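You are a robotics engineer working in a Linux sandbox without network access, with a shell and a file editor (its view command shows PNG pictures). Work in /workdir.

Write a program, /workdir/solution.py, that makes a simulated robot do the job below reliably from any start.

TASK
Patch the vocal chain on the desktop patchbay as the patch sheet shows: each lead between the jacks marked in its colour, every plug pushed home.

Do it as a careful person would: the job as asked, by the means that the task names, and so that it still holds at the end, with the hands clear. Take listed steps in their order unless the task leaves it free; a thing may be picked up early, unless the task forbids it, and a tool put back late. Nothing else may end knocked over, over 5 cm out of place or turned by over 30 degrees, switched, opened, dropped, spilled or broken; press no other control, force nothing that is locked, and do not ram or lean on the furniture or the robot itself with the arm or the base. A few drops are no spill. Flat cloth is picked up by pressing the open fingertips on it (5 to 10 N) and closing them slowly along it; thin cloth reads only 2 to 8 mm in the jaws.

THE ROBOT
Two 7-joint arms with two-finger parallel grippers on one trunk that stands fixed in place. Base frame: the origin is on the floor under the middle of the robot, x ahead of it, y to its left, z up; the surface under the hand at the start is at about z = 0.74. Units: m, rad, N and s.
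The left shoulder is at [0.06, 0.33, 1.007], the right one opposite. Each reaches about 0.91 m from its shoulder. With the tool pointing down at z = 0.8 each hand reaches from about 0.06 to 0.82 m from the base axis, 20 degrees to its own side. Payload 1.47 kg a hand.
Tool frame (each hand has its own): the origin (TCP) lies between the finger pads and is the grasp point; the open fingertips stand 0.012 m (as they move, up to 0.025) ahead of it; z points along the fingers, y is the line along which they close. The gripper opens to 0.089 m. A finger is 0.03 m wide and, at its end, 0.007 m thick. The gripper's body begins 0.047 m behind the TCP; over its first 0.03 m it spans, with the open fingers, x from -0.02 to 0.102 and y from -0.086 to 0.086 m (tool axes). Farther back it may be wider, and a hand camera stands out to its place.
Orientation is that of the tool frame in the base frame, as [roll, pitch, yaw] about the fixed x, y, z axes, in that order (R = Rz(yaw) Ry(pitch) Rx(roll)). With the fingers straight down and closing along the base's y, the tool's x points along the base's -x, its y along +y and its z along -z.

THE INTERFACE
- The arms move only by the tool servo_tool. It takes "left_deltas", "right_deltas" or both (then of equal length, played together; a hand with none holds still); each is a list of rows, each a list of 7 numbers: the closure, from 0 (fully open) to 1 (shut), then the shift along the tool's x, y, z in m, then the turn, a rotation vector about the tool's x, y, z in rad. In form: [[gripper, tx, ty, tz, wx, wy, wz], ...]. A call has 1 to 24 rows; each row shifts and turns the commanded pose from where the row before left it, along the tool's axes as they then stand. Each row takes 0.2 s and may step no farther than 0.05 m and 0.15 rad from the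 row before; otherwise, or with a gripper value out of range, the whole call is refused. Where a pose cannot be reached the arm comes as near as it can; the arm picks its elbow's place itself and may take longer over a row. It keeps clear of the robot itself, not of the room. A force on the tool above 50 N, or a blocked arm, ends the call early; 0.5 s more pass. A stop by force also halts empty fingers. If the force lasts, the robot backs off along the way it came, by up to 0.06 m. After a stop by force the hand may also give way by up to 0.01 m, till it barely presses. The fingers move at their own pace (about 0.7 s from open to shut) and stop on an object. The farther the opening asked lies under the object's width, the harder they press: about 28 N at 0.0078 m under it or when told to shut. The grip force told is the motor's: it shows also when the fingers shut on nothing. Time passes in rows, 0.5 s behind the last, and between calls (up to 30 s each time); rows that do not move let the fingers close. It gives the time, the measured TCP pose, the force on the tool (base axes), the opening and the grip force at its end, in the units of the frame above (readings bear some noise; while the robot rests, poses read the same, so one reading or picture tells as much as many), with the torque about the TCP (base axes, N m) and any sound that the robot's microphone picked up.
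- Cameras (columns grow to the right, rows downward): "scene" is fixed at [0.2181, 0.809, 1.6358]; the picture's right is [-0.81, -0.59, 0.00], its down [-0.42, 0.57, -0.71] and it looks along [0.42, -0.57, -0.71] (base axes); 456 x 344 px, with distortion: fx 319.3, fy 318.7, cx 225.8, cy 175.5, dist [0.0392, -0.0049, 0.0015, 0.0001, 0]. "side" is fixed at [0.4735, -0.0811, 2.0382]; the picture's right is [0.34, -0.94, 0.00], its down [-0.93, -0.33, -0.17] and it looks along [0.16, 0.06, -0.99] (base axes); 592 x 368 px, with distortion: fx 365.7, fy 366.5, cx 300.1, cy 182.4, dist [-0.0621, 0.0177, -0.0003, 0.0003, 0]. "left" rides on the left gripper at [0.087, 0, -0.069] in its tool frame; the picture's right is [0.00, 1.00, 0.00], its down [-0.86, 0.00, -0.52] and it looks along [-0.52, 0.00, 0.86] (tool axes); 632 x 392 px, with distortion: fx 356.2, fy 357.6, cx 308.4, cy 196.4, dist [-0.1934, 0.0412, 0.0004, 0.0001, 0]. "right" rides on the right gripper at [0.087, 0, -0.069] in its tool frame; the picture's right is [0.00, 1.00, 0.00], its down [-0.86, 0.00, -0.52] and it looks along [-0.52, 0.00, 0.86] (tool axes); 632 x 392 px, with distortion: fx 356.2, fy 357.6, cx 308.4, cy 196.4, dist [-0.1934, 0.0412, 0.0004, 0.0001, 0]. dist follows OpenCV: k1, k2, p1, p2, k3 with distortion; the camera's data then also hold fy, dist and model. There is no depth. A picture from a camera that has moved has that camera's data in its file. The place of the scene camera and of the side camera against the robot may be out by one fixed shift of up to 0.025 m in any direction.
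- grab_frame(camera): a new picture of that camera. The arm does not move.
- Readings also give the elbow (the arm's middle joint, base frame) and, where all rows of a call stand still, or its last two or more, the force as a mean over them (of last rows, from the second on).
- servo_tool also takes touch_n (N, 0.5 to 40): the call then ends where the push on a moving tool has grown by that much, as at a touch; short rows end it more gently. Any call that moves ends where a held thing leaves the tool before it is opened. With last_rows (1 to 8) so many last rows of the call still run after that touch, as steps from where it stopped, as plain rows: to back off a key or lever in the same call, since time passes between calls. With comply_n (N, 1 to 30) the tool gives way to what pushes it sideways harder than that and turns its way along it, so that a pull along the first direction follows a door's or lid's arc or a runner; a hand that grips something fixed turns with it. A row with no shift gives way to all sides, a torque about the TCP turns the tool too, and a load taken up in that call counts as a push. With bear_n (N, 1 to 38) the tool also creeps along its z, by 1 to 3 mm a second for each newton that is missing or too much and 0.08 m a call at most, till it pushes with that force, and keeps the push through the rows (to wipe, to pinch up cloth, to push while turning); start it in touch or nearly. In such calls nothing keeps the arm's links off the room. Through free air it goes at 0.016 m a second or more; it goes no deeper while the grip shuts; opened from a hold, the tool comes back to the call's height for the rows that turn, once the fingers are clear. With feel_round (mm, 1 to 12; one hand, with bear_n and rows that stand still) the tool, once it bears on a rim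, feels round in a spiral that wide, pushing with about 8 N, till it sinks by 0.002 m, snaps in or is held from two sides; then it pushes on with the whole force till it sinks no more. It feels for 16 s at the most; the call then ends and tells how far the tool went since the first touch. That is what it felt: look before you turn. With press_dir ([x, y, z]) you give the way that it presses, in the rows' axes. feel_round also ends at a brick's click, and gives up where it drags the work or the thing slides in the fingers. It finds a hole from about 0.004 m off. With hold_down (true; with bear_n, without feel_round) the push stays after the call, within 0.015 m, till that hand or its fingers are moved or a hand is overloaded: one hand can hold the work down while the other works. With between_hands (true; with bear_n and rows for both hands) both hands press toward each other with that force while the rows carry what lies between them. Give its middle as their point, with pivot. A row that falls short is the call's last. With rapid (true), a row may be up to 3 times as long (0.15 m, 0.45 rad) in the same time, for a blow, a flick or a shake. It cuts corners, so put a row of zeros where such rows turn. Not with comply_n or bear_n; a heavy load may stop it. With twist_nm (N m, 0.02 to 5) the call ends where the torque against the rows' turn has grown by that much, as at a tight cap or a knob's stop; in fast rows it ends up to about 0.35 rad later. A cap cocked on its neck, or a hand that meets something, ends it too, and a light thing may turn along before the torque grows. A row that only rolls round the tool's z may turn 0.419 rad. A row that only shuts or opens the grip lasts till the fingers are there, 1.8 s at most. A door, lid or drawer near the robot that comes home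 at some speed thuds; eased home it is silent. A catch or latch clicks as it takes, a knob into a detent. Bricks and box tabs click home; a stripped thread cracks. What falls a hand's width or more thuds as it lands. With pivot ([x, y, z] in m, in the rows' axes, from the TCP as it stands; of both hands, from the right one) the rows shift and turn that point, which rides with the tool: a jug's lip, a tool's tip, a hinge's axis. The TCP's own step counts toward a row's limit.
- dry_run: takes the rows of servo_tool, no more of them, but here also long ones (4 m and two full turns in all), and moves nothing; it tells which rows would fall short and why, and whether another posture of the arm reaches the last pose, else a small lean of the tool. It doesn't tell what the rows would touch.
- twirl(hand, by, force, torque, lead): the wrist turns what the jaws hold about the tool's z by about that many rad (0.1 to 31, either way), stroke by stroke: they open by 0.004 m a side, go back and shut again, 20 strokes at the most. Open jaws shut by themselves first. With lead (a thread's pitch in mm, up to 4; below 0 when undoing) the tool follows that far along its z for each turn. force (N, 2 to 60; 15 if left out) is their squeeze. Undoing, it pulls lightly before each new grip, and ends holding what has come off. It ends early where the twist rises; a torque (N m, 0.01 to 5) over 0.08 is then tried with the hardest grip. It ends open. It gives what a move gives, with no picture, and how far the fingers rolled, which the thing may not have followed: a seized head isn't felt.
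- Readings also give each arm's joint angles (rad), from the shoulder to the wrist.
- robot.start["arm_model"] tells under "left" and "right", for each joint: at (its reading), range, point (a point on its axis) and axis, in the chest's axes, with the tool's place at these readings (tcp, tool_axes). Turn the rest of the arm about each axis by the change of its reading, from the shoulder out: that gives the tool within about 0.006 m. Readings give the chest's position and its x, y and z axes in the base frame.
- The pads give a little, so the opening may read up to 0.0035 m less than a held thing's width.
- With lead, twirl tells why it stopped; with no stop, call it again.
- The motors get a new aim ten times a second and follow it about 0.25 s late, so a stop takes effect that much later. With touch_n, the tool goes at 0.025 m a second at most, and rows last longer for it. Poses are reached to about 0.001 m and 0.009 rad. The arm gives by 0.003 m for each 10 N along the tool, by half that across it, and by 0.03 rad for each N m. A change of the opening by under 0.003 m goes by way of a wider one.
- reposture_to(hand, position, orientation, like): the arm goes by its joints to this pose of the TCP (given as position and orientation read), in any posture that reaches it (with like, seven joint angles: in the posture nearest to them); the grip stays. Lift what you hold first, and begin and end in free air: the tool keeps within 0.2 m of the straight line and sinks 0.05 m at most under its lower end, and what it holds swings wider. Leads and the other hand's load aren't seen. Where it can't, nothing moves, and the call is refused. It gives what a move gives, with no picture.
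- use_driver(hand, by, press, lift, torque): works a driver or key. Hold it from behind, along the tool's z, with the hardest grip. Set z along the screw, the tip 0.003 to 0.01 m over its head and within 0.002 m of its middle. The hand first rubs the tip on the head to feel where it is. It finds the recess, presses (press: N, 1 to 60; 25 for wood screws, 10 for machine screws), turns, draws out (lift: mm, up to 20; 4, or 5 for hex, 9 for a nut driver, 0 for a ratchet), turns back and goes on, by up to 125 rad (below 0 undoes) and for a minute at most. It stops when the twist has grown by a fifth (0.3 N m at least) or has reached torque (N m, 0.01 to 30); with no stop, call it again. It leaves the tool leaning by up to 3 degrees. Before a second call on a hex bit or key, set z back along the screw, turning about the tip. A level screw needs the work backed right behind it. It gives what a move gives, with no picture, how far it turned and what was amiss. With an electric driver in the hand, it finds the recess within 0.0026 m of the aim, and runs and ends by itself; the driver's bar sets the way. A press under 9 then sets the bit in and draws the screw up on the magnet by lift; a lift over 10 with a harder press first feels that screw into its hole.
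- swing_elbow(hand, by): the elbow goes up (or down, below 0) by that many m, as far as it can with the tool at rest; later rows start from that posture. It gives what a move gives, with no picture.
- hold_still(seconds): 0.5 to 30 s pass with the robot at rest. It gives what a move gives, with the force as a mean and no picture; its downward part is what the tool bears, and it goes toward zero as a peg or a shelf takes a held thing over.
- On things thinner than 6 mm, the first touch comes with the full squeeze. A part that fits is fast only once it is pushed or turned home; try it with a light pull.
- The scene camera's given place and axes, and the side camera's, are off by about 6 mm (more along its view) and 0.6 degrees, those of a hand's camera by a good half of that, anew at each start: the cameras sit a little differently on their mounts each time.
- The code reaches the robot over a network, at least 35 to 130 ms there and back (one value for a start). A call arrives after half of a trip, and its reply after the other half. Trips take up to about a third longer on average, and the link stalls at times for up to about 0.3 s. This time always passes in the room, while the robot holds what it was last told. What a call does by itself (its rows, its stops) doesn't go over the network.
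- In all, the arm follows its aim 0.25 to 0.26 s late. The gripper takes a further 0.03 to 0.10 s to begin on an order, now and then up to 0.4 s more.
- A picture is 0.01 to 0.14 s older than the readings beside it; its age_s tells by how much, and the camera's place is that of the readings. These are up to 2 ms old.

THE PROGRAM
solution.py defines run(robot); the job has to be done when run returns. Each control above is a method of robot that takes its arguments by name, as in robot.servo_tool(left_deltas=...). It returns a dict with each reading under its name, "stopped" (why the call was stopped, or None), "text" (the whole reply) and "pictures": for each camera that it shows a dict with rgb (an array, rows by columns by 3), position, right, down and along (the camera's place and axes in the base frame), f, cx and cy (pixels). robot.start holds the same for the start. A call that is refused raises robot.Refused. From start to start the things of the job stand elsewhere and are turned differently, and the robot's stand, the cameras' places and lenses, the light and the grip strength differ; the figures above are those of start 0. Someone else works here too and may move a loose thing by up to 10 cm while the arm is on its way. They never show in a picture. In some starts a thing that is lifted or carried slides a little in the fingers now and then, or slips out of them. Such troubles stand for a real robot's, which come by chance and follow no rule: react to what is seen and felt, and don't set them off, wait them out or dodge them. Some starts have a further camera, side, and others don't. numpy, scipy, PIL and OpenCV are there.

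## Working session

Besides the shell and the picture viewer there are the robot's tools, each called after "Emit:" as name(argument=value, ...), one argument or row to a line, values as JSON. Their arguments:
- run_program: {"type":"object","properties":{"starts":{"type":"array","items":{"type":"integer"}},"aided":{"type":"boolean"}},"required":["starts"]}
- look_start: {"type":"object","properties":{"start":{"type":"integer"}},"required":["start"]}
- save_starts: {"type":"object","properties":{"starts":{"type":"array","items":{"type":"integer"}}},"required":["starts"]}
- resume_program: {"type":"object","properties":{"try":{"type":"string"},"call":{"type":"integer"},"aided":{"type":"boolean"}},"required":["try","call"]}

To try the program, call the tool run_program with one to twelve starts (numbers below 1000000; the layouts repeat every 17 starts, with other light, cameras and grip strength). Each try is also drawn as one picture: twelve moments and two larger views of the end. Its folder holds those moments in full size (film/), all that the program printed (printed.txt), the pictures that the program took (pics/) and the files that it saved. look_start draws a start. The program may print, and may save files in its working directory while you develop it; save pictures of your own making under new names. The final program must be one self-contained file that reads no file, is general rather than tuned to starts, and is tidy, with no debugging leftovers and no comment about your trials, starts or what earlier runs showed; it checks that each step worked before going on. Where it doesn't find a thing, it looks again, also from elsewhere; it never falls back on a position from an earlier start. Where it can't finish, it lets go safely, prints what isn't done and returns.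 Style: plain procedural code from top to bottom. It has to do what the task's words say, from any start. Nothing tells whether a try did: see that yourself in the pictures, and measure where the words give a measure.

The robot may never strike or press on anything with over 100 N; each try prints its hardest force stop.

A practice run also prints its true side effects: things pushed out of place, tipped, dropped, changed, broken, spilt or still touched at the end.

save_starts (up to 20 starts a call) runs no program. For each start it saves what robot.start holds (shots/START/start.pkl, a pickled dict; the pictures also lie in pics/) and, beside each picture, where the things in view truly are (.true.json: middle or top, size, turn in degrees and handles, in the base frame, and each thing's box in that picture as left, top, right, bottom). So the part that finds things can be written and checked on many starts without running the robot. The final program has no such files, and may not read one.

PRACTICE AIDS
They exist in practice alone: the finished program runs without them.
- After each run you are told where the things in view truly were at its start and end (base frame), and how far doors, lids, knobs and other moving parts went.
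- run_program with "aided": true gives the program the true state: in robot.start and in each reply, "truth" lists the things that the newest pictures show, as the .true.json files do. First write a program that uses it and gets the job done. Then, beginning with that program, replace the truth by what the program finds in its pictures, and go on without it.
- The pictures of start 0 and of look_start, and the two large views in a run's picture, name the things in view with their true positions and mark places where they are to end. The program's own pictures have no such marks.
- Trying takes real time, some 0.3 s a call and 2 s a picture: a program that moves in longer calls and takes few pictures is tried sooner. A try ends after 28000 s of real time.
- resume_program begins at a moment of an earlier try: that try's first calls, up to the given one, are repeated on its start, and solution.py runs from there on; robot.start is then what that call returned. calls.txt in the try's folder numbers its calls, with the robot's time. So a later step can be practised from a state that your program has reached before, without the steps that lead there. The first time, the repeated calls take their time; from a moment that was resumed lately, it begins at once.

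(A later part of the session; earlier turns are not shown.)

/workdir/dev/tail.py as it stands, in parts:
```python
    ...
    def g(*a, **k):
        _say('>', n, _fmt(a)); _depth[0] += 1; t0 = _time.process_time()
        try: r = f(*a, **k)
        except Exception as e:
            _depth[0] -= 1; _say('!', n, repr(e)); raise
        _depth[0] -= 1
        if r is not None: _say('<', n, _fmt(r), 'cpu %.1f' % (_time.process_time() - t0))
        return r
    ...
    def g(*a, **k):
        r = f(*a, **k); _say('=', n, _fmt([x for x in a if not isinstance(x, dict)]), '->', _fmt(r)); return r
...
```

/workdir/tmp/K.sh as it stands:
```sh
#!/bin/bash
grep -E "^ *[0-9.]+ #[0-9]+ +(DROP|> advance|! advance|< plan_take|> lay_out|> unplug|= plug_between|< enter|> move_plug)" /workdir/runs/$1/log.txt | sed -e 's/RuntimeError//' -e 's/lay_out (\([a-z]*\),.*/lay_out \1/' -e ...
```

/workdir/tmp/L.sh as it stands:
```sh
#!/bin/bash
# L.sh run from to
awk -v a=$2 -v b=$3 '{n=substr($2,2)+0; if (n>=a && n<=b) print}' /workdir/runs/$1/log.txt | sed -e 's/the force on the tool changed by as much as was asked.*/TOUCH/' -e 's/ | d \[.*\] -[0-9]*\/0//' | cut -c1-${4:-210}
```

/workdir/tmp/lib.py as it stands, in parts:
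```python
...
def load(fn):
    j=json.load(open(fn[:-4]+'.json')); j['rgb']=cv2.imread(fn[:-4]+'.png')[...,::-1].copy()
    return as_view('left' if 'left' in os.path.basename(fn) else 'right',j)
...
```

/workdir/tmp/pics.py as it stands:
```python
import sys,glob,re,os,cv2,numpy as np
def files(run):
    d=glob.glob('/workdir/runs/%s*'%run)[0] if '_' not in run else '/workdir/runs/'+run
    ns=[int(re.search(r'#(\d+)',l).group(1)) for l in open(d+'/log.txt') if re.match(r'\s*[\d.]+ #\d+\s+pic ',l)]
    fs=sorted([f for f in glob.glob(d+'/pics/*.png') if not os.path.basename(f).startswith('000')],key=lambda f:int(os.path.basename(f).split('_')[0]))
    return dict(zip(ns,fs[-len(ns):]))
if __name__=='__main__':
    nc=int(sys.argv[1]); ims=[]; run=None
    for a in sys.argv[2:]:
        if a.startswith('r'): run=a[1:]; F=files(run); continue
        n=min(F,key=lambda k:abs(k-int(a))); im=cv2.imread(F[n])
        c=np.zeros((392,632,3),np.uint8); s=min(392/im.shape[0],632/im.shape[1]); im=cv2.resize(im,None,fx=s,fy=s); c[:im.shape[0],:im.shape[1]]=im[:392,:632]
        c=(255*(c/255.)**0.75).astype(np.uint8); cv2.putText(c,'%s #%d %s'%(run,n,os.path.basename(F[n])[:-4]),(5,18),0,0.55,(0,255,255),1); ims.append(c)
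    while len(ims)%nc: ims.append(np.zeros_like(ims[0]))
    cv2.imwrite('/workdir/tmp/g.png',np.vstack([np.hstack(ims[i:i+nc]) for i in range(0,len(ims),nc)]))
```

Emit:
run_program(
  starts=[17,18,20,22,24,26,30,32,33,36],
  aided=true,
)

```text
start 17: the program ran to its end; ended at 1042 s after 704 calls; force stops 0; side effects: none; picture: runs/020_start17/film.png
truly, at the start (base frame, m): green patch lead middle [0.732, 0.588, 0.747]; green patch plug middle [0.615, 0.632, 0.751], turned -101.0 degrees; green patch plug middle [0.607, 0.592, 0.751], turned -101.0 degrees; red patch lead middle [0.716, 0.508, 0.747]; red patch plug middle [0.599, 0.552, 0.751], turned -101.0 degrees; red patch plug middle [0.591, 0.511, 0.751], turned -101.0 degrees; purple patch lead middle [0.754, -0.513, 0.747]; purple patch plug middle [0.656, -0.436, 0.751], turned -118.0 degrees; purple patch plug middle [0.637, -0.472, 0.751], turned -119.0 degrees; yellow patch lead middle [0.715, -0.585, 0.747]; yellow patch plug middle [0.617, -0.508, 0.751], turned -118.0 degrees; yellow patch plug middle [0.598, -0.544, 0.751], turned -119.0 degrees; desktop patchbay middle [0.545, 0.02, 0.767], turned -76.0 degrees
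truly, at the end (base frame, m): green patch lead middle [0.597, 0.035, 0.888]; green patch plug middle [0.558, 0.094, 0.8], turned -103.0 degrees; green patch plug middle [0.52, -0.01, 0.8], turned -79.0 degrees; red patch lead middle [0.535, 0.119, 0.839]; red patch plug middle [0.509, 0.034, 0.801], turned -36.0 degrees; red patch plug middle [0.547, 0.139, 0.8], turned 55.0 degrees; purple patch lead middle [0.605, -0.063, 0.888]; purple patch plug middle [0.543, -0.099, 0.8], turned -91.0 degrees; purple patch plug middle [0.58, 0.005, 0.8], turned 1.0 degrees; yellow patch lead middle [0.578, 0.095, 0.895]; yellow patch plug middle [0.498, 0.079, 0.8], turned -70.0 degrees; yellow patch plug middle [0.569, 0.049, 0.8], turned -41.0 degrees; grey lead tray middle [0.687, 0.555, 0.744], turned -101.0 degrees; beige lead tray middle [0.703, -0.531, 0.744], turned -119.0 degrees
test drop yellow [0.3749 -0.1475 1.2]
the right hand was stopped: the held thing left the tool
test drop red [0.3582 -0.204 0.8139]
the left hand was stopped: the held thing left the tool
the red plug is not where it was seen
the red plug is not where it was seen
the patchbay has moved
the fingers did not close on the barrel of the red plug

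start 18: the program ran to its end; ended at 838 s after 592 calls; force stops 0; side effects: none; picture: runs/020_start18/film.png
truly, at the start (base frame, m): green patch lead middle [0.691, 0.621, 0.747]; green patch plug middle [0.566, 0.623, 0.751], turned -81.0 degrees; green patch plug middle [0.572, 0.582, 0.751], turned -82.0 degrees; red patch lead middle [0.703, 0.54, 0.747]; red patch plug middle [0.578, 0.542, 0.751], turned -81.0 degrees; red patch plug middle [0.584, 0.501, 0.751], turned -82.0 degrees; purple patch lead middle [0.766, -0.464, 0.747]; purple patch plug middle [0.642, -0.457, 0.751], turned -84.0 degrees; purple patch plug middle [0.647, -0.498, 0.751], turned -84.0 degrees; yellow patch lead middle [0.775, -0.546, 0.747]; yellow patch plug middle [0.651, -0.539, 0.751], turned -84.0 degrees; yellow patch plug middle [0.656, -0.579, 0.751], turned -84.0 degrees; desktop patchbay middle [0.588, 0.03, 0.767], turned -93.0 degrees
truly, at the end (base frame, m): green patch lead middle [0.645, 0.016, 0.868]; green patch plug middle [0.623, 0.097, 0.8], turned -124.0 degrees; green patch plug middle [0.556, 0.009, 0.8], turned -99.0 degrees; red patch lead middle [0.646, 0.077, 0.857]; red patch plug middle [0.626, 0.143, 0.8], turned 125.0 degrees; red patch plug middle [0.559, 0.055, 0.8], turned -99.0 degrees; purple patch lead middle [0.62, -0.07, 0.885]; purple patch plug middle [0.551, -0.083, 0.8], turned -87.0 degrees; purple patch plug middle [0.618, 0.005, 0.801], turned -67.0 degrees; yellow patch lead middle [0.65, 0.103, 0.864]; yellow patch plug middle [0.561, 0.101, 0.8], turned -86.0 degrees; yellow patch plug middle [0.621, 0.051, 0.8], turned -29.0 degrees; grey lead tray middle [0.66, 0.574, 0.744], turned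 -81.0 degrees
test drop purple [0.5652 0.0074 0.9136]
the left hand was stopped: the held thing left the tool
test drop purple [0.4329 -0.1036 0.859]
the left hand was stopped: the held thing left the tool

start 20: the program ran to its end; ended at 1374 s after 980 calls; force stops 0; side effects: none; picture: runs/020_start20/film.png
truly, at the start (base frame, m): green patch lead middle [0.713, 0.526, 0.747]; green patch plug middle [0.608, 0.593, 0.751], turned -113.0 degrees; green patch plug middle [0.592, 0.556, 0.751], turned -114.0 degrees; red patch lead middle [0.68, 0.45, 0.747]; red patch plug middle [0.575, 0.518, 0.751], turned -113.0 degrees; red patch plug middle [0.559, 0.48, 0.751], turned -114.0 degrees; purple patch lead middle [0.777, -0.477, 0.747]; purple patch plug middle [0.659, -0.438, 0.751], turned -99.0 degrees; purple patch plug middle [0.652, -0.478, 0.751], turned -99.0 degrees; yellow patch lead middle [0.764, -0.558, 0.747]; yellow patch plug middle [0.646, -0.519, 0.751], turned -99.0 degrees; yellow patch plug middle [0.64, -0.559, 0.751], turned -99.0 degrees; desktop patchbay middle [0.546, 0.002, 0.767], turned -101.0 degrees
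truly, at the end (base frame, m): green patch lead middle [0.604, -0.016, 0.863]; green patch plug middle [0.589, 0.064, 0.8], turned -120.0 degrees; green patch plug middle [0.511, -0.015, 0.8], turned -105.0 degrees; red patch lead middle [0.613, 0.042, 0.858]; red patch plug middle [0.598, 0.109, 0.8], turned 120.0 degrees; red patch plug middle [0.52, 0.031, 0.8], turned -94.0 degrees; purple patch lead middle [0.544, -0.06, 0.832]; purple patch plug middle [0.571, -0.026, 0.8], turned -168.0 degrees; purple patch plug middle [0.493, -0.105, 0.801], turned -163.0 degrees; yellow patch lead middle [0.617, 0.065, 0.862]; yellow patch plug middle [0.528, 0.076, 0.8], turned -97.0 degrees; yellow patch plug middle [0.58, 0.019, 0.8], turned -22.0 degrees; grey lead tray middle [0.662, 0.503, 0.744], turned -114.0 degrees
test drop purple [0.3668 0.0727 0.8897]
the right hand was stopped: the held thing left the tool
test drop purple [0.343 0.083 1.079]
the left hand was stopped: the held thing left the tool
the purple plug is not where it was seen
the purple plug is not where it was seen
the left hand cannot get at the purple plug
the left hand cannot get at the purple plug
the left hand cannot get at the purple plug
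the left hand cannot get at the purple plug

start 22: the program ran to its end; ended at 1488 s after 1020 calls; force stops 0; side effects: none; picture: runs/020_start22/film.png
truly, at the start (base frame, m): green patch lead middle [0.795, 0.563, 0.747]; green patch plug middle [0.67, 0.563, 0.751], turned -81.0 degrees; green patch plug middle [0.677, 0.522, 0.751], turned -81.0 degrees; red patch lead middle [0.808, 0.481, 0.747]; red patch plug middle [0.683, 0.482, 0.751], turned -81.0 degrees; red patch plug middle [0.69, 0.441, 0.751], turned -81.0 degrees; purple patch lead middle [0.738, -0.505, 0.747]; purple patch plug middle [0.617, -0.474, 0.751], turned -95.0 degrees; purple patch plug middle [0.614, -0.515, 0.751], turned -95.0 degrees; yellow patch lead middle [0.731, -0.587, 0.747]; yellow patch plug middle [0.61, -0.556, 0.751], turned -95.0 degrees; yellow patch plug middle [0.606, -0.597, 0.751], turned -95.0 degrees; desktop patchbay middle [0.565, 0.023, 0.767], turned -93.0 degrees; patch sheet middle [0.821, 0.011, 0.873], turned -108.0 degrees
truly, at the end (base frame, m): green patch lead middle [0.555, 0.02, 0.833]; green patch plug middle [0.599, 0.091, 0.801], turned 125.0 degrees; green patch plug middle [0.53, 0.004, 0.8], turned 137.0 degrees; red patch lead middle [0.611, 0.067, 0.826]; red patch plug middle [0.602, 0.137, 0.8], turned 123.0 degrees; red patch plug middle [0.533, 0.049, 0.8], turned -100.0 degrees; purple patch lead middle [0.594, -0.076, 0.884]; purple patch plug middle [0.523, -0.088, 0.8], turned -84.0 degrees; purple patch plug middle [0.591, -0.001, 0.8], turned -20.0 degrees; yellow patch lead middle [0.619, 0.11, 0.849]; yellow patch plug middle [0.536, 0.095, 0.8], turned -89.0 degrees; yellow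 patch plug middle [0.595, 0.045, 0.8], turned -15.0 degrees; beige lead tray middle [0.697, -0.542, 0.744], turned -95.0 degrees
test drop green [0.4037 -0.0756 0.9817]
the left hand was stopped: the held thing left the tool
no hand can take the green plug where it seems to lie
no hand can take the green plug where it seems to lie
no hand can take the green plug where it seems to lie
the patchbay has moved
test drop green [0.4213 0.0078 0.9146]
the left hand was stopped: the held thing left the tool
no hand can take the green plug where it seems to lie
no hand can take the green plug where it seems to lie
no hand can take the green plug where it seems to lie
no hand can take the green plug where it seems to lie
no hand can take the green plug where it seems to lie
no hand can take the green plug where it seems to lie
no hand can take the green plug where it seems to lie
no hand can take the green plug where it seems to lie
no hand can take the green plug where it seems to lie
no hand can take the green plug where it seems to lie
no hand can take the green plug where it seems to lie
no hand can take the green plug where it seems to lie
no hand can take the green plug where it seems to lie
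no hand can take the green plug where it seems to lie
no hand can take the green plug where it seems to lie
no hand can take the green plug where it seems to lie
no hand can take the green plug where it seems to lie

start 24: the program ran to its end; ended at 1533 s after 1149 calls; force stops 0; side effects: none; picture: runs/020_start24/film.png
truly, at the start (base frame, m): green patch lead middle [0.734, 0.564, 0.747]; green patch plug middle [0.621, 0.618, 0.751], turned -106.0 degrees; green patch plug middle [0.61, 0.579, 0.751], turned -106.0 degrees; red patch lead middle [0.711, 0.485, 0.747]; red patch plug middle [0.598, 0.539, 0.751], turned -106.0 degrees; red patch plug middle [0.587, 0.5, 0.751], turned -106.0 degrees; purple patch lead middle [0.817, -0.445, 0.747]; purple patch plug middle [0.693, -0.436, 0.751], turned -85.0 degrees; purple patch plug middle [0.696, -0.477, 0.751], turned -85.0 degrees; yellow patch lead middle [0.824, -0.527, 0.747]; yellow patch plug middle [0.7, -0.518, 0.751], turned -85.0 degrees; yellow patch plug middle [0.703, -0.558, 0.751], turned -85.0 degrees; desktop patchbay middle [0.588, 0.025, 0.767], turned -83.0 degrees
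truly, at the end (base frame, m): green patch lead middle [0.644, 0.031, 0.884]; green patch plug middle [0.611, 0.097, 0.8], turned -128.0 degrees; green patch plug middle [0.561, -0.002, 0.8], turned -88.0 degrees; red patch lead middle [0.715, 0.48, 0.747]; red patch plug middle [0.597, 0.503, 0.751], turned -89.0 degrees; red patch plug middle [0.59, 0.489, 0.751], turned -101.0 degrees; purple patch lead middle [0.641, -0.067, 0.882]; purple patch plug middle [0.572, -0.093, 0.8], turned -83.0 degrees; purple patch plug middle [0.622, 0.006, 0.8], turned -3.0 degrees; yellow patch lead middle [0.628, 0.103, 0.893]; yellow patch plug middle [0.549, 0.089, 0.8], turned -79.0 degrees; yellow patch plug middle [0.617, 0.051, 0.8], turned -20.0 degrees; grey lead tray middle [0.692, 0.535, 0.744], turned -106.0 degrees
test drop purple [0.4107 -0.016 1.011]
the right hand was stopped: the held thing left the tool
test drop green [0.5749 0.0889 0.9087]
the left hand was stopped: the held thing left the tool
the fingers met something above the red plug
the fingers met something above the red plug
the fingers met something above the red plug
the fingers met something above the red plug
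the fingers met something above the red plug
the fingers met something above the red plug
the fingers met something above the red plug
the fingers met something above the red plug
the fingers met something above the red plug
the fingers met something above the red plug
the fingers met something above the red plug
the fingers met something above the red plug
the fingers met something above the red plug
the fingers met something above the red plug
the fingers met something above the red plug
the fingers met something above the red plug
the fingers met something above the red plug
the fingers met something above the red plug
the fingers met something above the red plug
the fingers met something above the red plug
the fingers met something above the red plug
the fingers met something above the red plug
the fingers met something above the red plug
the fingers met something above the red plug
the fingers met something above the red plug
the fingers met something above the red plug
the fingers met something above the red plug
the fingers met something above the red plug
the fingers met something above the red plug
the fingers met something above the red plug
the fingers met something above the red plug
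the fingers met something above the red plug
the fingers met something above the red plug
the fingers met something above the red plug
the fingers met something above the red plug
the fingers met something above the red plug
the fingers met something above the red plug
the fingers met something above the red plug
the fingers met something above the red plug
the fingers met something above the red plug
the fingers met something above the red plug
the fingers met something above the red plug
Not done: the red plug is not home in input 3.
Not done: the red plug is not home in output 1.

start 26: the program ran to its end; ended at 1202 s after 791 calls; force stops 0; side effects: none; picture: runs/020_start26/film.png
truly, at the start (base frame, m): green patch lead middle [0.788, 0.57, 0.747]; green patch plug middle [0.669, 0.61, 0.751], turned -99.0 degrees; green patch plug middle [0.663, 0.57, 0.751], turned -99.0 degrees; red patch lead middle [0.774, 0.489, 0.747]; red patch plug middle [0.656, 0.529, 0.751], turned -99.0 degrees; red patch plug middle [0.649, 0.489, 0.751], turned -99.0 degrees; purple patch lead middle [0.797, -0.536, 0.747]; purple patch plug middle [0.681, -0.489, 0.751], turned -102.0 degrees; purple patch plug middle [0.673, -0.53, 0.751], turned -102.0 degrees; yellow patch lead middle [0.779, -0.616, 0.747]; yellow patch plug middle [0.664, -0.57, 0.751], turned -102.0 degrees; yellow patch plug middle [0.655, -0.61, 0.751], turned -102.0 degrees; desktop patchbay middle [0.641, -0.076, 0.767], turned -104.0 degrees
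truly, at the end (base frame, m): green patch lead middle [0.681, -0.071, 0.842]; green patch plug middle [0.605, -0.09, 0.8], turned -86.0 degrees; green patch plug middle [0.688, -0.017, 0.8], turned 67.0 degrees; red patch lead middle [0.661, -0.031, 0.84]; red patch plug middle [0.699, 0.028, 0.8], turned 126.0 degrees; red patch plug middle [0.616, -0.046, 0.8], turned -102.0 degrees; purple patch lead middle [0.653, -0.179, 0.885]; purple patch plug middle [0.582, -0.18, 0.8], turned -98.0 degrees; purple patch plug middle [0.665, -0.106, 0.8], turned -86.0 degrees; yellow patch lead middle [0.655, -0.067, 0.829]; yellow patch plug middle [0.628, -0.001, 0.8], turned -140.0 degrees; yellow patch plug middle [0.676, -0.061, 0.8], turned -134.0 degrees
test drop green [0.4129 -0.1975 0.8276]
the left hand was stopped: the held thing left the tool
test drop yellow [0.6663 -0.0584 0.8863]
the right hand was stopped: the held thing left the tool
no hand can take the yellow plug where it seems to lie
no hand can take the yellow plug where it seems to lie
no hand can take the yellow plug where it seems to lie

start 30: the program ran to its end; ended at 1634 s after 1083 calls; force stops 0; side effects: none; picture: runs/020_start30/film.png
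truly, at the start (base frame, m): green patch lead middle [0.684, 0.595, 0.747]; green patch plug middle [0.57, 0.647, 0.751], turned -105.0 degrees; green patch plug middle [0.56, 0.608, 0.751], turned -105.0 degrees; red patch lead middle [0.662, 0.515, 0.747]; red patch plug middle [0.549, 0.568, 0.751], turned -105.0 degrees; red patch plug middle [0.538, 0.529, 0.751], turned -105.0 degrees; purple patch lead middle [0.796, -0.432, 0.747]; purple patch plug middle [0.676, -0.465, 0.751], turned -65.0 degrees; purple patch plug middle [0.693, -0.502, 0.751], turned -65.0 degrees; yellow patch lead middle [0.83, -0.506, 0.747]; yellow patch plug middle [0.711, -0.54, 0.751], turned -65.0 degrees; yellow patch plug middle [0.728, -0.577, 0.751], turned -65.0 degrees; desktop patchbay middle [0.56, 0.039, 0.767], turned -87.0 degrees; patch sheet middle [0.813, -0.016, 0.873], turned -85.0 degrees
truly, at the end (base frame, m): green patch lead middle [0.61, 0.044, 0.895]; green patch plug middle [0.588, 0.11, 0.8], turned -128.0 degrees; green patch plug middle [0.53, 0.015, 0.8], turned -90.0 degrees; red patch lead middle [0.427, 0.343, 0.744]; red patch plug middle [0.51, 0.255, 0.747], turned 54.0 degrees; red patch plug middle [0.486, 0.239, 0.747], turned 21.0 degrees; purple patch lead middle [0.609, -0.055, 0.877]; purple patch plug middle [0.535, -0.077, 0.8], turned -78.0 degrees; purple patch plug middle [0.592, 0.018, 0.8], turned -16.0 degrees; yellow patch lead middle [0.587, 0.063, 0.832]; yellow patch plug middle [0.526, 0.107, 0.8], turned -79.0 degrees; yellow patch plug middle [0.59, 0.064, 0.8], turned -42.0 degrees; grey lead tray middle [0.636, 0.564, 0.744], turned -105.0 degrees
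the yellow plug sits badly in the fingers
test drop red [0.463 0.4457 1.201]
the left hand was stopped: the held thing left the tool
the fingers met something above the red plug
the fingers met something above the red plug
the fingers met something above the red plug
the fingers met something above the red plug
the fingers met something above the red plug
the fingers met something above the red plug
the fingers met something above the red plug
test drop red [0.4232 0.2022 1.2]
the left hand was stopped: the held thing left the tool
the fingers met something above the red plug
the fingers met something above the red plug
the fingers met something above the red plug
the fingers met something above the red plug
the fingers met something above the red plug
the fingers met something above the red plug
the fingers met something above the red plug
the fingers met something above the red plug
the fingers met something above the red plug
the fingers met something above the red plug
the fingers met something above the red plug
the fingers met something above the red plug
the fingers met something above the red plug
the fingers met something above the red plug
the fingers met something above the red plug
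the fingers met something above the red plug
the fingers met something above the red plug
the fingers met something above the red plug
the fingers met something above the red plug
the fingers met something above the red plug
the fingers met something above the red plug
the fingers met something above the red plug
the fingers met something above the red plug
the fingers met something above the red plug
the fingers met something above the red plug
the fingers met something above the red plug
the fingers met something above the red plug
Not done: the red plug is not home in input 3.
Not done: the red plug is not home in output 1.

start 32: the program ran to its end; ended at 894 s after 632 calls; force stops 0; side effects: none; picture: runs/020_start32/film.png
truly, at the start (base frame, m): green patch lead middle [0.806, 0.479, 0.747]; green patch plug middle [0.693, 0.532, 0.751], turned -106.0 degrees; green patch plug middle [0.682, 0.492, 0.751], turned -106.0 degrees; red patch lead middle [0.784, 0.4, 0.747]; red patch plug middle [0.671, 0.453, 0.751], turned -106.0 degrees; red patch plug middle [0.66, 0.413, 0.751], turned -106.0 degrees; purple patch lead middle [0.785, -0.491, 0.747]; purple patch plug middle [0.661, -0.492, 0.751], turned -80.0 degrees; purple patch plug middle [0.668, -0.533, 0.751], turned -80.0 degrees; yellow patch lead middle [0.8, -0.572, 0.747]; yellow patch plug middle [0.675, -0.573, 0.751], turned -80.0 degrees; yellow patch plug middle [0.683, -0.613, 0.751], turned -80.0 degrees; desktop patchbay middle [0.636, -0.034, 0.767], turned -110.0 degrees
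truly, at the end (base frame, m): green patch lead middle [0.674, -0.054, 0.833]; green patch plug middle [0.689, 0.02, 0.8], turned 113.0 degrees; green patch plug middle [0.599, -0.045, 0.8], turned 110.0 degrees; red patch lead middle [0.697, 0.006, 0.903]; red patch plug middle [0.705, 0.063, 0.8], turned -125.0 degrees; red patch plug middle [0.615, -0.001, 0.8], turned -98.0 degrees; purple patch lead middle [0.646, -0.14, 0.874]; purple patch plug middle [0.567, -0.131, 0.8], turned -100.0 degrees; purple patch plug middle [0.657, -0.066, 0.8], turned -24.0 degrees; yellow patch lead middle [0.665, -0.023, 0.833]; yellow patch plug middle [0.631, 0.042, 0.8], turned -105.0 degrees; yellow patch plug middle [0.673, -0.023, 0.8], turned -64.0 degrees
test drop green [0.5519 -0.0346 0.9175]
the left hand was stopped: the held thing left the tool
the green plug sits badly in the fingers
test drop yellow [0.4938 0.0477 0.8636]
the right hand was stopped: the held thing left the tool

start 33: the program ran to its end; ended at 988 s after 667 calls; force stops 0; side effects: none; picture: runs/020_start33/film.png
truly, at the start (base frame, m): green patch lead middle [0.811, 0.544, 0.747]; green patch plug middle [0.687, 0.532, 0.751], turned -75.0 degrees; green patch plug middle [0.697, 0.492, 0.751], turned -75.0 degrees; red patch lead middle [0.832, 0.464, 0.747]; red patch plug middle [0.708, 0.452, 0.751], turned -75.0 degrees; red patch plug middle [0.718, 0.413, 0.751], turned -75.0 degrees; purple patch lead middle [0.726, -0.546, 0.747]; purple patch plug middle [0.603, -0.566, 0.751], turned -71.0 degrees; purple patch plug middle [0.616, -0.604, 0.751], turned -71.0 degrees; yellow patch lead middle [0.752, -0.623, 0.747]; yellow patch plug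 middle [0.629, -0.643, 0.751], turned -71.0 degrees; yellow patch plug middle [0.642, -0.682, 0.751], turned -71.0 degrees; desktop patchbay middle [0.572, -0.097, 0.767], turned -98.0 degrees
truly, at the end (base frame, m): green patch lead middle [0.609, -0.09, 0.904]; green patch plug middle [0.538, -0.116, 0.8], turned 73.0 degrees; green patch plug middle [0.612, -0.033, 0.8], turned 77.0 degrees; red patch lead middle [0.62, -0.047, 0.906]; red patch plug middle [0.618, 0.012, 0.8], turned -119.0 degrees; red patch plug middle [0.544, -0.07, 0.8], turned -105.0 degrees; purple patch lead middle [0.553, -0.128, 0.895]; purple patch plug middle [0.525, -0.207, 0.8], turned -65.0 degrees; purple patch plug middle [0.599, -0.124, 0.8], turned 14.0 degrees; yellow patch lead middle [0.603, -0.077, 0.83]; yellow patch plug middle [0.551, -0.025, 0.8], turned -90.0 degrees; yellow patch plug middle [0.606, -0.079, 0.8], turned -37.0 degrees; beige lead tray middle [0.704, -0.596, 0.744], turned -71.0 degrees
test drop purple [0.4004 0.0069 0.8887]
the right hand was stopped: the held thing left the tool
no hand can take the purple plug where it seems to lie
no hand can take the purple plug where it seems to lie
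no hand can take the purple plug where it seems to lie
test drop green [0.473 0.3888 1.199]
the left hand was stopped: the held thing left the tool

start 36: the program ran to its end; ended at 805 s after 551 calls; force stops 0; side effects: none; picture: runs/020_start36/film.png
truly, at the start (base frame, m): green patch lead middle [0.638, 0.596, 0.747]; green patch plug middle [0.514, 0.606, 0.751], turned -85.0 degrees; green patch plug middle [0.517, 0.565, 0.751], turned -85.0 degrees; red patch lead middle [0.645, 0.513, 0.747]; red patch plug middle [0.52, 0.524, 0.751], turned -85.0 degrees; red patch plug middle [0.524, 0.483, 0.751], turned -85.0 degrees; purple patch lead middle [0.741, -0.508, 0.747]; purple patch plug middle [0.63, -0.451, 0.751], turned -108.0 degrees; purple patch plug middle [0.618, -0.491, 0.751], turned -108.0 degrees; yellow patch lead middle [0.716, -0.586, 0.747]; yellow patch plug middle [0.605, -0.53, 0.751], turned -108.0 degrees; yellow patch plug middle [0.593, -0.569, 0.751], turned -108.0 degrees; desktop patchbay middle [0.573, 0.017, 0.767], turned -86.0 degrees
truly, at the end (base frame, m): green patch lead middle [0.632, 0.02, 0.877]; green patch plug middle [0.599, 0.088, 0.8], turned -113.0 degrees; green patch plug middle [0.543, -0.008, 0.8], turned -95.0 degrees; red patch lead middle [0.597, 0.083, 0.846]; red patch plug middle [0.597, 0.134, 0.8], turned 135.0 degrees; red patch plug middle [0.54, 0.038, 0.8], turned -93.0 degrees; purple patch lead middle [0.617, -0.076, 0.886]; purple patch plug middle [0.549, -0.1, 0.8], turned -87.0 degrees; purple patch plug middle [0.605, -0.004, 0.8], turned -40.0 degrees; yellow patch lead middle [0.624, 0.097, 0.873]; yellow patch plug middle [0.538, 0.084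, 0.8], turned -80.0 degrees; yellow patch plug middle [0.602, 0.042, 0.8], turned -19.0 degrees; grey lead tray middle [0.604, 0.551, 0.744], turned -85.0 degrees; beige lead tray middle [0.694, -0.536, 0.744], turned -108.0 degrees
test drop purple [0.436 -0.0972 0.8806]
the left hand was stopped: the held thing left the tool
test drop purple [0.4389 -0.0646 0.8903]
the left hand was stopped: the held thing left the tool
```

```bash
cd /workdir; tmp/K.sh 020_start24 | grep -n "red" | head -8; n=$(grep -m1 "> advance (red" runs/020_start24/log.txt | awk '{print substr($2,2)}'); tmp/L.sh 020_start24 $n $((n+18)) 230; grep -E "pic left" runs/020_start24/log.txt | head -0; python - <<'EOF'
import pickle,numpy as np
S=pickle.load(open('/workdir/runs/020_start24/state.pkl','rb'))
last=None
for k,T in sorted(S['dev truth'].items()):
    r=[(np.round(t['centre'],3).tolist(),t['yaw']) for t in T if t['name'].startswith('red') and 'plug' in t['name']]
    if len(r)==2 and r!=last: print(k,r); last=r
EOF
```

```text
51: 654.4 #451 > advance (red, (input, 3), False)
52: 658.5 #455 > lay_out red
53: 670.0 #465 ! advance ('the fingers met something above the red plug')
54: 676.8 #470 > advance (red, (input, 3), False)
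55: 682.5 #474 > lay_out red
56: 690.7 #482 ! advance ('the fingers met something above the red plug')
57: 697.1 #487 > advance (red, (input, 3), False)
58: 702.8 #491 > lay_out red
 654.4 #451      . servo r 1  [0.4612 0.0303 0.9598] [187 -25] F [-0.4, -0.2, 0.4] w 0.0252 q [0.6 0 0.2 2.1 -0.5 0.7 -2.1]  
 654.4 #451  > advance (red, (input, 3), False)
 654.4 #451    > search_plugs (red)
 656.4 #452      . repos l 0  [0.5726 0.5213 1.016] [21 31] F [0.1, 0.1, 0.0] w 0.0889 q [-0.5 -0.1 0.1 2.2 0 0.5 -0]  
 657.4 #453      . servo l 2  [0.5709 0.5241 1.016] [21 31] F [-0.3, -0.4, 0.1] w 0.0889 q [-0.5 -0.1 0.1 2.2 0 0.5 -0]  
 658.5 #455      pic left r [0.592 0.504 0.751] -89/90 | r [0.584 0.49 0.751] -102/90
 658.5 #455      = bay_in_place () -> True
 658.5 #455      = loose_plugs (red) -> (([0.5942 0.4873 0.7516], [-0.9718 0.1565 -0.1765]), ([0.6023 0.5039 0.751], [-0.9881 -0.0354 -0.1496]))
 658.5 #455    < search_plugs (([0.5942 0.4873 0.7516], [-0.9718 0.1565 -0.1765]), ([0.6023 0.5039 0.751], [-0.9881 -0.0354 -0.1496])) cpu 0.2
 658.5 #455    > lay_out (red, (([0.5942 0.4873 0.7516], [-0.9718 0.1565 -0.1765]), ([0.6023 0.5039 0.751], [-0.9881 -0.0354 -0.1496])), (input, 3))
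 658.5 #455      > straddle (left, red, [0.5942 0.4873 0.7516], [-0.9718 0.1565 -0.1765], True)
 660.8 #456        . repos r 0  [0.4194 -0.5512 1.081] [30 0] F [0.1, -0.7, 0.6] w 0.0252 q [-0.5 -0.2 -0 1.9 -0 1.4 -1.1]  
 661.8 #457        . servo r 2  [0.4206 -0.5488 1.079] [30 0] F [0.7, 0.3, 0.3] w 0.0252 q [-0.5 -0.2 -0 1.9 -0 1.4 -1.1]  
 664.5 #458        . servo l 10  [0.5984 0.4872 0.8726] [-9 -0] F [-0.3, 0.2, 0.2] w 0.0245 q [-0.3 0.4 0 1.8 -0 1 -0.4]  
 664.5 #459        pic left r [0.592 0.504 0.751] -89/90 | r [0.584 0.49 0.751] -102/90
 664.5 #459        = loose_plugs (red) -> (([0.6019 0.5041 0.7505], [-0.9992 -0.0327 0.0211]), ([0.5938 0.4878 0.7507], [-0.9797 0.1994 0.0224]))
 665.8 #460        . servo l 2  [0.6013 0.4856 0.8206] [-12 0] F [0.0, 0.3, 0.0] w 0.0245 q [-0.3 0.5 0 1.8 -0 0.8 -0.5]  
 665.8 #461        pic left r [0.592 0.504 0.751] -89/90 | r [0.584 0.49 0.751] -102/90
 665.8 #461        = loose_plugs (red) -> (([0.5952 0.4877 0.7531], [-0.9789 0.2012 -0.0365]), ([0.6029 0.5038 0.7524], [-0.9993 -0.0154 -0.0346]))
 667.0 #462        . servo l 2  [0.6008 0.4864 0.7876] [-11 0] F [0.5, 0.6, 0.2] w 0.0245 q [-0.3 0.5 0 1.8 -0 0.7 -0.5]  
 667.7 #463        . servo l 1  [0.6017 0.4868 0.7895] [-12 -0] F [-0.5, 0.7, 0.4] w 0.0245 q [-0.3 0.5 0 1.8 -0 0.8 -0.5]  
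 668.5 #464        . servo l 1  [0.6012 0.4859 0.7886] [-12 0] F [0.9, 0.9, -0.1] w 0.0249 q [-0.3 0.5 0 1.8 -0 0.8 -0.5]  
 670.0 #465        . servo l 8 {'touch_n': 4} [0.6016 0.4873 0.7829] [-12 -0] F [0.2, 0.2, 0.4] w 0.0249 q [-0.3 0.6 0 1.8 -0 0.8 -0.5] stopped in row 5 (left hand): TOUCH
 670.0 #465      ! straddle RuntimeError('the fingers met something above the red plug')
 670.0 #465    ! lay_out RuntimeError('the fingers met something above the red plug')
 670.0 #465  ! advance RuntimeError('the fingers met something above the red plug')
 670.0 #465  > let_go ()
 671.6 #466    . servo l 5  [0.6006 0.4864 0.9692] [-11 0] F [0.5, -0.1, 0.0] w 0.0246 q [-0.3 0.3 0 1.6 -0 1.2 -0.5]  
 671.6 #466  > find_bay ()
 674.5 #467    . repos l 0  [0.4285 -0.0002 1.04] [-180 -5] F [0.7, -0.3, 0.7] w 0.0246 q [0.5 0 0.2 1.8 -0.1 1.2 -2.4]  
 675.5 #468    . servo l 2  [0.4292 0.0005 1.039] [-180 -5] F [0.3, -0.1, -0.3] w 0.0889 q [0.5 0 0.2 1.8 -0.1 1.2 -2.4]  
8 [([0.598, 0.539, 0.751], -106.0), ([0.587, 0.5, 0.751], -106.0)]
228 [([0.592, 0.504, 0.751], -89.0), ([0.584, 0.49, 0.751], -102.0)]
569 [([0.593, 0.504, 0.751], -89.0), ([0.585, 0.49, 0.751], -102.0)]
603 [([0.593, 0.504, 0.751], -89.0), ([0.585, 0.49, 0.751], -101.0)]
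771 [([0.593, 0.504, 0.751], -89.0), ([0.586, 0.49, 0.751], -101.0)]
804 [([0.594, 0.504, 0.751], -89.0), ([0.586, 0.49, 0.751], -101.0)]
821 [([0.593, 0.504, 0.751], -89.0), ([0.586, 0.49, 0.751], -101.0)]
836 [([0.594, 0.504, 0.751], -89.0), ([0.586, 0.49, 0.751], -101.0)]
887 [([0.594, 0.504, 0.751], -89.0), ([0.587, 0.49, 0.751], -101.0)]
952 [([0.595, 0.504, 0.751], -89.0), ([0.588, 0.49, 0.751], -101.0)]
984 [([0.596, 0.504, 0.751], -89.0), ([0.588, 0.49, 0.751], -101.0)]
1016 [([0.596, 0.503, 0.751], -89.0), ([0.588, 0.49, 0.751], -101.0)]
1033 [([0.597, 0.503, 0.751], -89.0), ([0.589, 0.489, 0.751], -101.0)]
1112 [([0.597, 0.503, 0.751], -90.0), ([0.589, 0.489, 0.751], -101.0)]
1129 [([0.597, 0.503, 0.751], -90.0), ([0.59, 0.489, 0.751], -101.0)]
1144 [([0.597, 0.503, 0.751], -89.0), ([0.59, 0.489, 0.751], -101.0)]
```

```bash
cd /workdir && tmp/K.sh 020_start24 | sed -n 1,24p; python tmp/pics.py 3 r020_start24 228 455 461; cp tmp/g.png tmp/g1.png; tmp/K.sh 020_start30 | grep -A3 DROP; python tmp/pics.py 3 r020_start30 $(grep -B14 "met something" runs/020_start30/log.txt | grep "pic left" | awk '{print substr($2,2)}' | sed -n '1p;10p;30p'); python -c "
import cv2,numpy as np
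cv2.imwrite('tmp/g.png',np.vstack([cv2.imread('tmp/g1.png'),cv2.imread('tmp/g.png')]))"
```

```text
 65.2 #50 > advance (purple, (input, 6), False)
 75.2 #59 > lay_out purple
 102.6 #75 DROP right purple [0.4107 -0.016 1.011]
 105.8 #78 ! advance ('the right hand was stopped: the held thing left the tool')
 116.5 #85 > advance (purple, (input, 6), False)
 137.8 #101 > lay_out purple
 170.9 #118 > advance (purple, (input, 6), False)
 180.6 #123 < plan_take (right, False, None)
 194.3 #135 = plug_between_fingers (purple) -> ([-0.0054 0.0005 0.0239], [0.407 -0.0041 0.9134])
 196.3 #138 = plug_between_fingers (purple) -> ([-0.0083 0.0001 0.021], [0.3965 -0.0077 0.918])
 210.2 #146 < enter 0.01814
 227.0 #158 > advance (purple, (output, 4), False)
 230.8 #162 < plan_take (left, False, ([0.44 -0.2235 0.747], -1.833))
 243.1 #171 > move_plug (left, purple, [0.5213 -0.144 0.7484], -3.105, [0.44 -0.2235 0.747], -1.833)
 256.5 #179 = plug_between_fingers (purple) -> ([-0.0102 0.0011 0.0212], [0.4687 0.2823 0.837])
 257.9 #181 = plug_between_fingers (purple) -> ([-0.0098 0.0002 0.021], [0.4882 0.0089 0.8726])
 271.5 #189 < enter 0.01867
 289.5 #200 > advance (green, (input, 4), False)
 295.9 #205 > lay_out green
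 328.2 #221 > advance (green, (input, 4), False)
 340.5 #228 < plan_take (left, False, None)
 359.3 #242 = plug_between_fingers (green) -> ([-0.0072 0.0015 0.0237], [0.4459 -0.0048 0.895])
 360.5 #244 = plug_between_fingers (green) -> ([-0.0072 0.0002 0.0236], [0.4498 -0.0031 0.8931])
 376.0 #254 < enter 0.01803
 665.8 #447 DROP left red [0.463 0.4457 1.201]
 669.2 #450 ! advance ('the left hand was stopped: the held thing left the tool')
 675.9 #455 > advance (red, (input, 3), False)
 681.8 #459 > lay_out red
--
 867.6 #593 DROP left red [0.4232 0.2022 1.2]
 870.8 #596 ! advance ('the left hand was stopped: the held thing left the tool')
 879.4 #601 > advance (red, (input, 3), False)
 885.3 #605 > lay_out red
```

View /workdir/tmp/g.png

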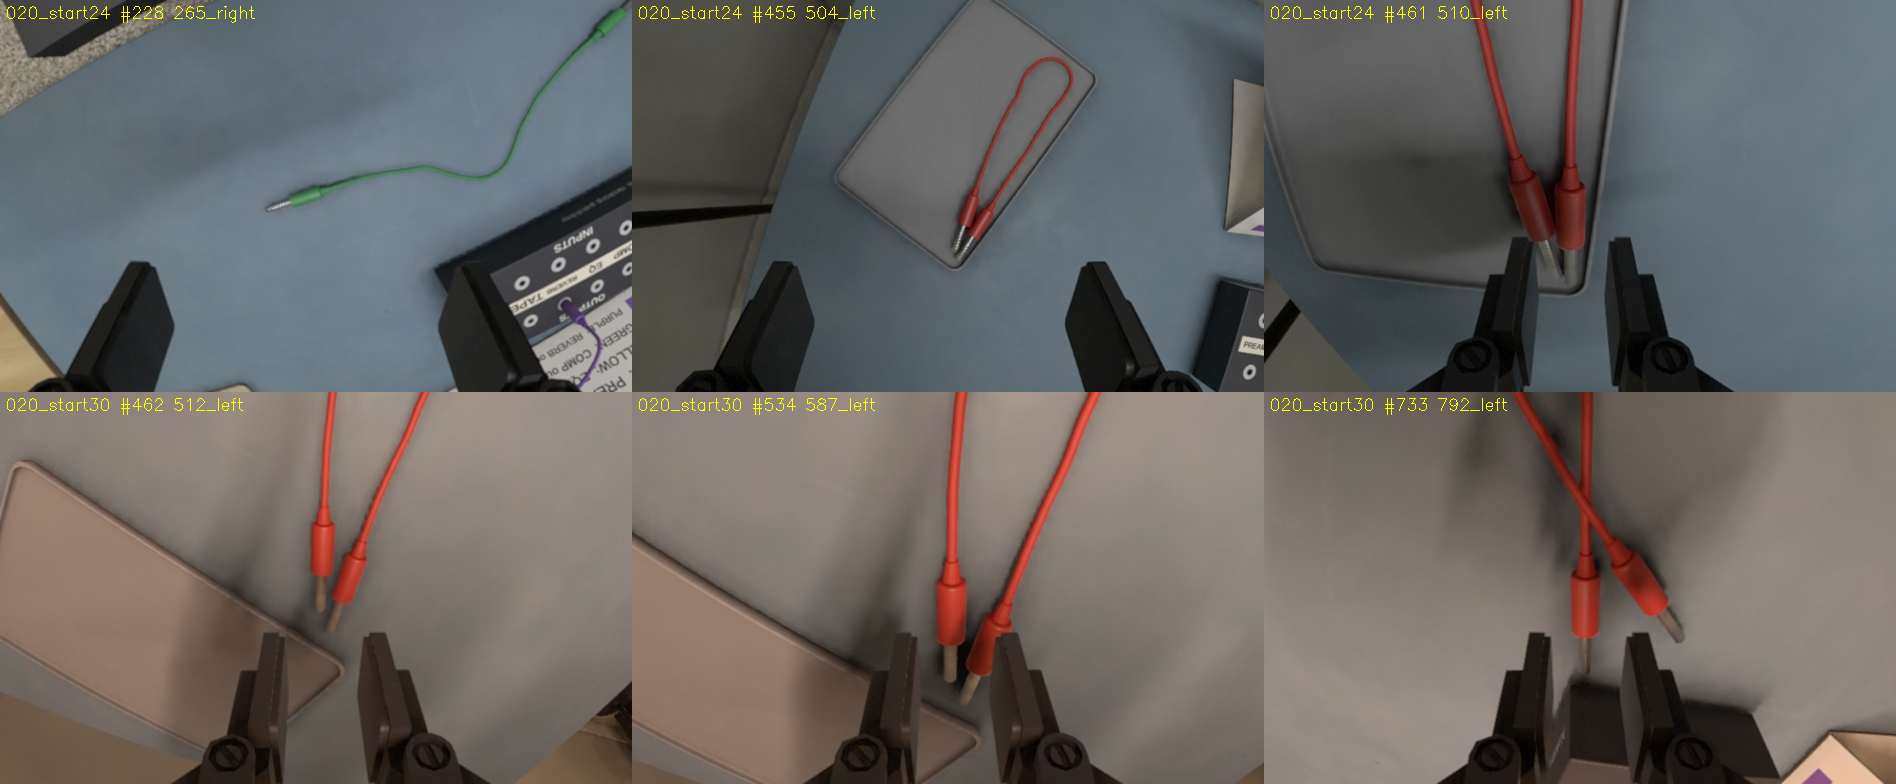

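```bash
cd /workdir && tmp/K.sh 020_start22 | grep -v "plug_between\|move_plug" | sed -n '11,75p' | cut -c1-120 | grep -v "> advance"; grep -B4 "no hand can take" runs/020_start22/log.txt | grep -E "pic|> plan_take" | cut -c1-170 | sed -n '1,2p;7,8p;13,14p;19,20p;25,26p;31,32p'
```

```text
 270.2 #184 DROP left green [0.4037 -0.0756 0.9817]
 273.4 #187 ! advance ('the left hand was stopped: the held thing left the tool')
 300.8 #206 > lay_out green
 345.6 #230 < plan_take (left, False, None)
 380.9 #255 < enter 0.018
 402.2 #270 ! advance ('no hand can take the green plug where it seems to lie')
 408.4 #276 ! advance ('no hand can take the green plug where it seems to lie')
 415.6 #283 ! advance ('no hand can take the green plug where it seems to lie')
 422.5 #290 > lay_out green
 422.5 #290 > unplug ((input, 4))
 464.5 #311 < plan_take (left, False, ([0.36 -0.1794 0.747], -2.094))
 489.5 #331 ! advance ('the patchbay has moved')
 491.6 #332 DROP left green [0.4213 0.0078 0.9146]
 503.4 #343 < plan_take (right, False, None)
 538.4 #368 < enter 0.0189
 559.3 #383 ! advance ('no hand can take the green plug where it seems to lie')
 571.7 #392 ! advance ('no hand can take the green plug where it seems to lie')
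 577.7 #398 ! advance ('no hand can take the green plug where it seems to lie')
 583.6 #404 > lay_out green
 583.6 #404 > unplug ((input, 4))
 625.9 #425 < plan_take (left, False, None)
 657.4 #449 < enter 0.01762
 681.4 #466 ! advance ('no hand can take the green plug where it seems to lie')
 687.4 #472 ! advance ('no hand can take the green plug where it seems to lie')
 693.3 #478 ! advance ('no hand can take the green plug where it seems to lie')
 699.2 #484 ! advance ('no hand can take the green plug where it seems to lie')
 705.1 #490 > lay_out green
 705.1 #490 > unplug ((input, 4))
 745.8 #510 < plan_take (left, False, ([0.36 -0.2139 0.747], -1.047))
 783.9 #536 < enter 0.01726
 806.2 #551 ! advance ('no hand can take the green plug where it seems to lie')
 812.2 #557 ! advance ('no hand can take the green plug where it seems to lie')
 819.5 #564 > lay_out yellow
 869.3 #590 < plan_take (right, False, None)
 926.2 #632 < enter 0.01036
 945.0 #645 < plan_take (right, False, ([0.4 0.0954 0.747], 1.833))
 981.6 #672 < enter 0.01826
1003.5 #689 > lay_out red
1047.5 #713 < plan_take (left, False, None)
 402.2 #270    > plan_take (green, (output, 2), [0.5025 0.1743 0.7477], [0.2294 0.973 -0.0259])
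 408.4 #276    > plan_take (green, (output, 2), [0.5017 0.1742 0.7488], [0.2239 0.9739 -0.0374])
 681.4 #466    > plan_take (green, (output, 2), [0.4767 0.0325 0.7486], [-0.0272 -0.9987 0.043])
 687.4 #472    > plan_take (green, (output, 2), [0.476 0.0322 0.749], [-0.0017 -0.9984 0.0562])
1163.1 #799    > plan_take (green, (output, 2), [0.4635 -0.0032 0.7507], [-0.5652 -0.7876 0.2455])
1169.1 #805    > plan_take (green, (output, 2), [0.4649 -0.0031 0.7469], [-0.5193 -0.8546 0])
1306.9 #900    > plan_take (green, (output, 2), [0.4721 -0.009 0.7469], [-0.4265 -0.9045 -0])
1312.9 #906    > plan_take (green, (output, 2), [0.472 -0.0089 0.7469], [-0.4243 -0.9055 -0.0001])
```

```bash
cd /workdir && python tmp/pics.py 3 r020_start22 230 270 331 383 466 551 799 900 1000
```

```text
(no output)
```

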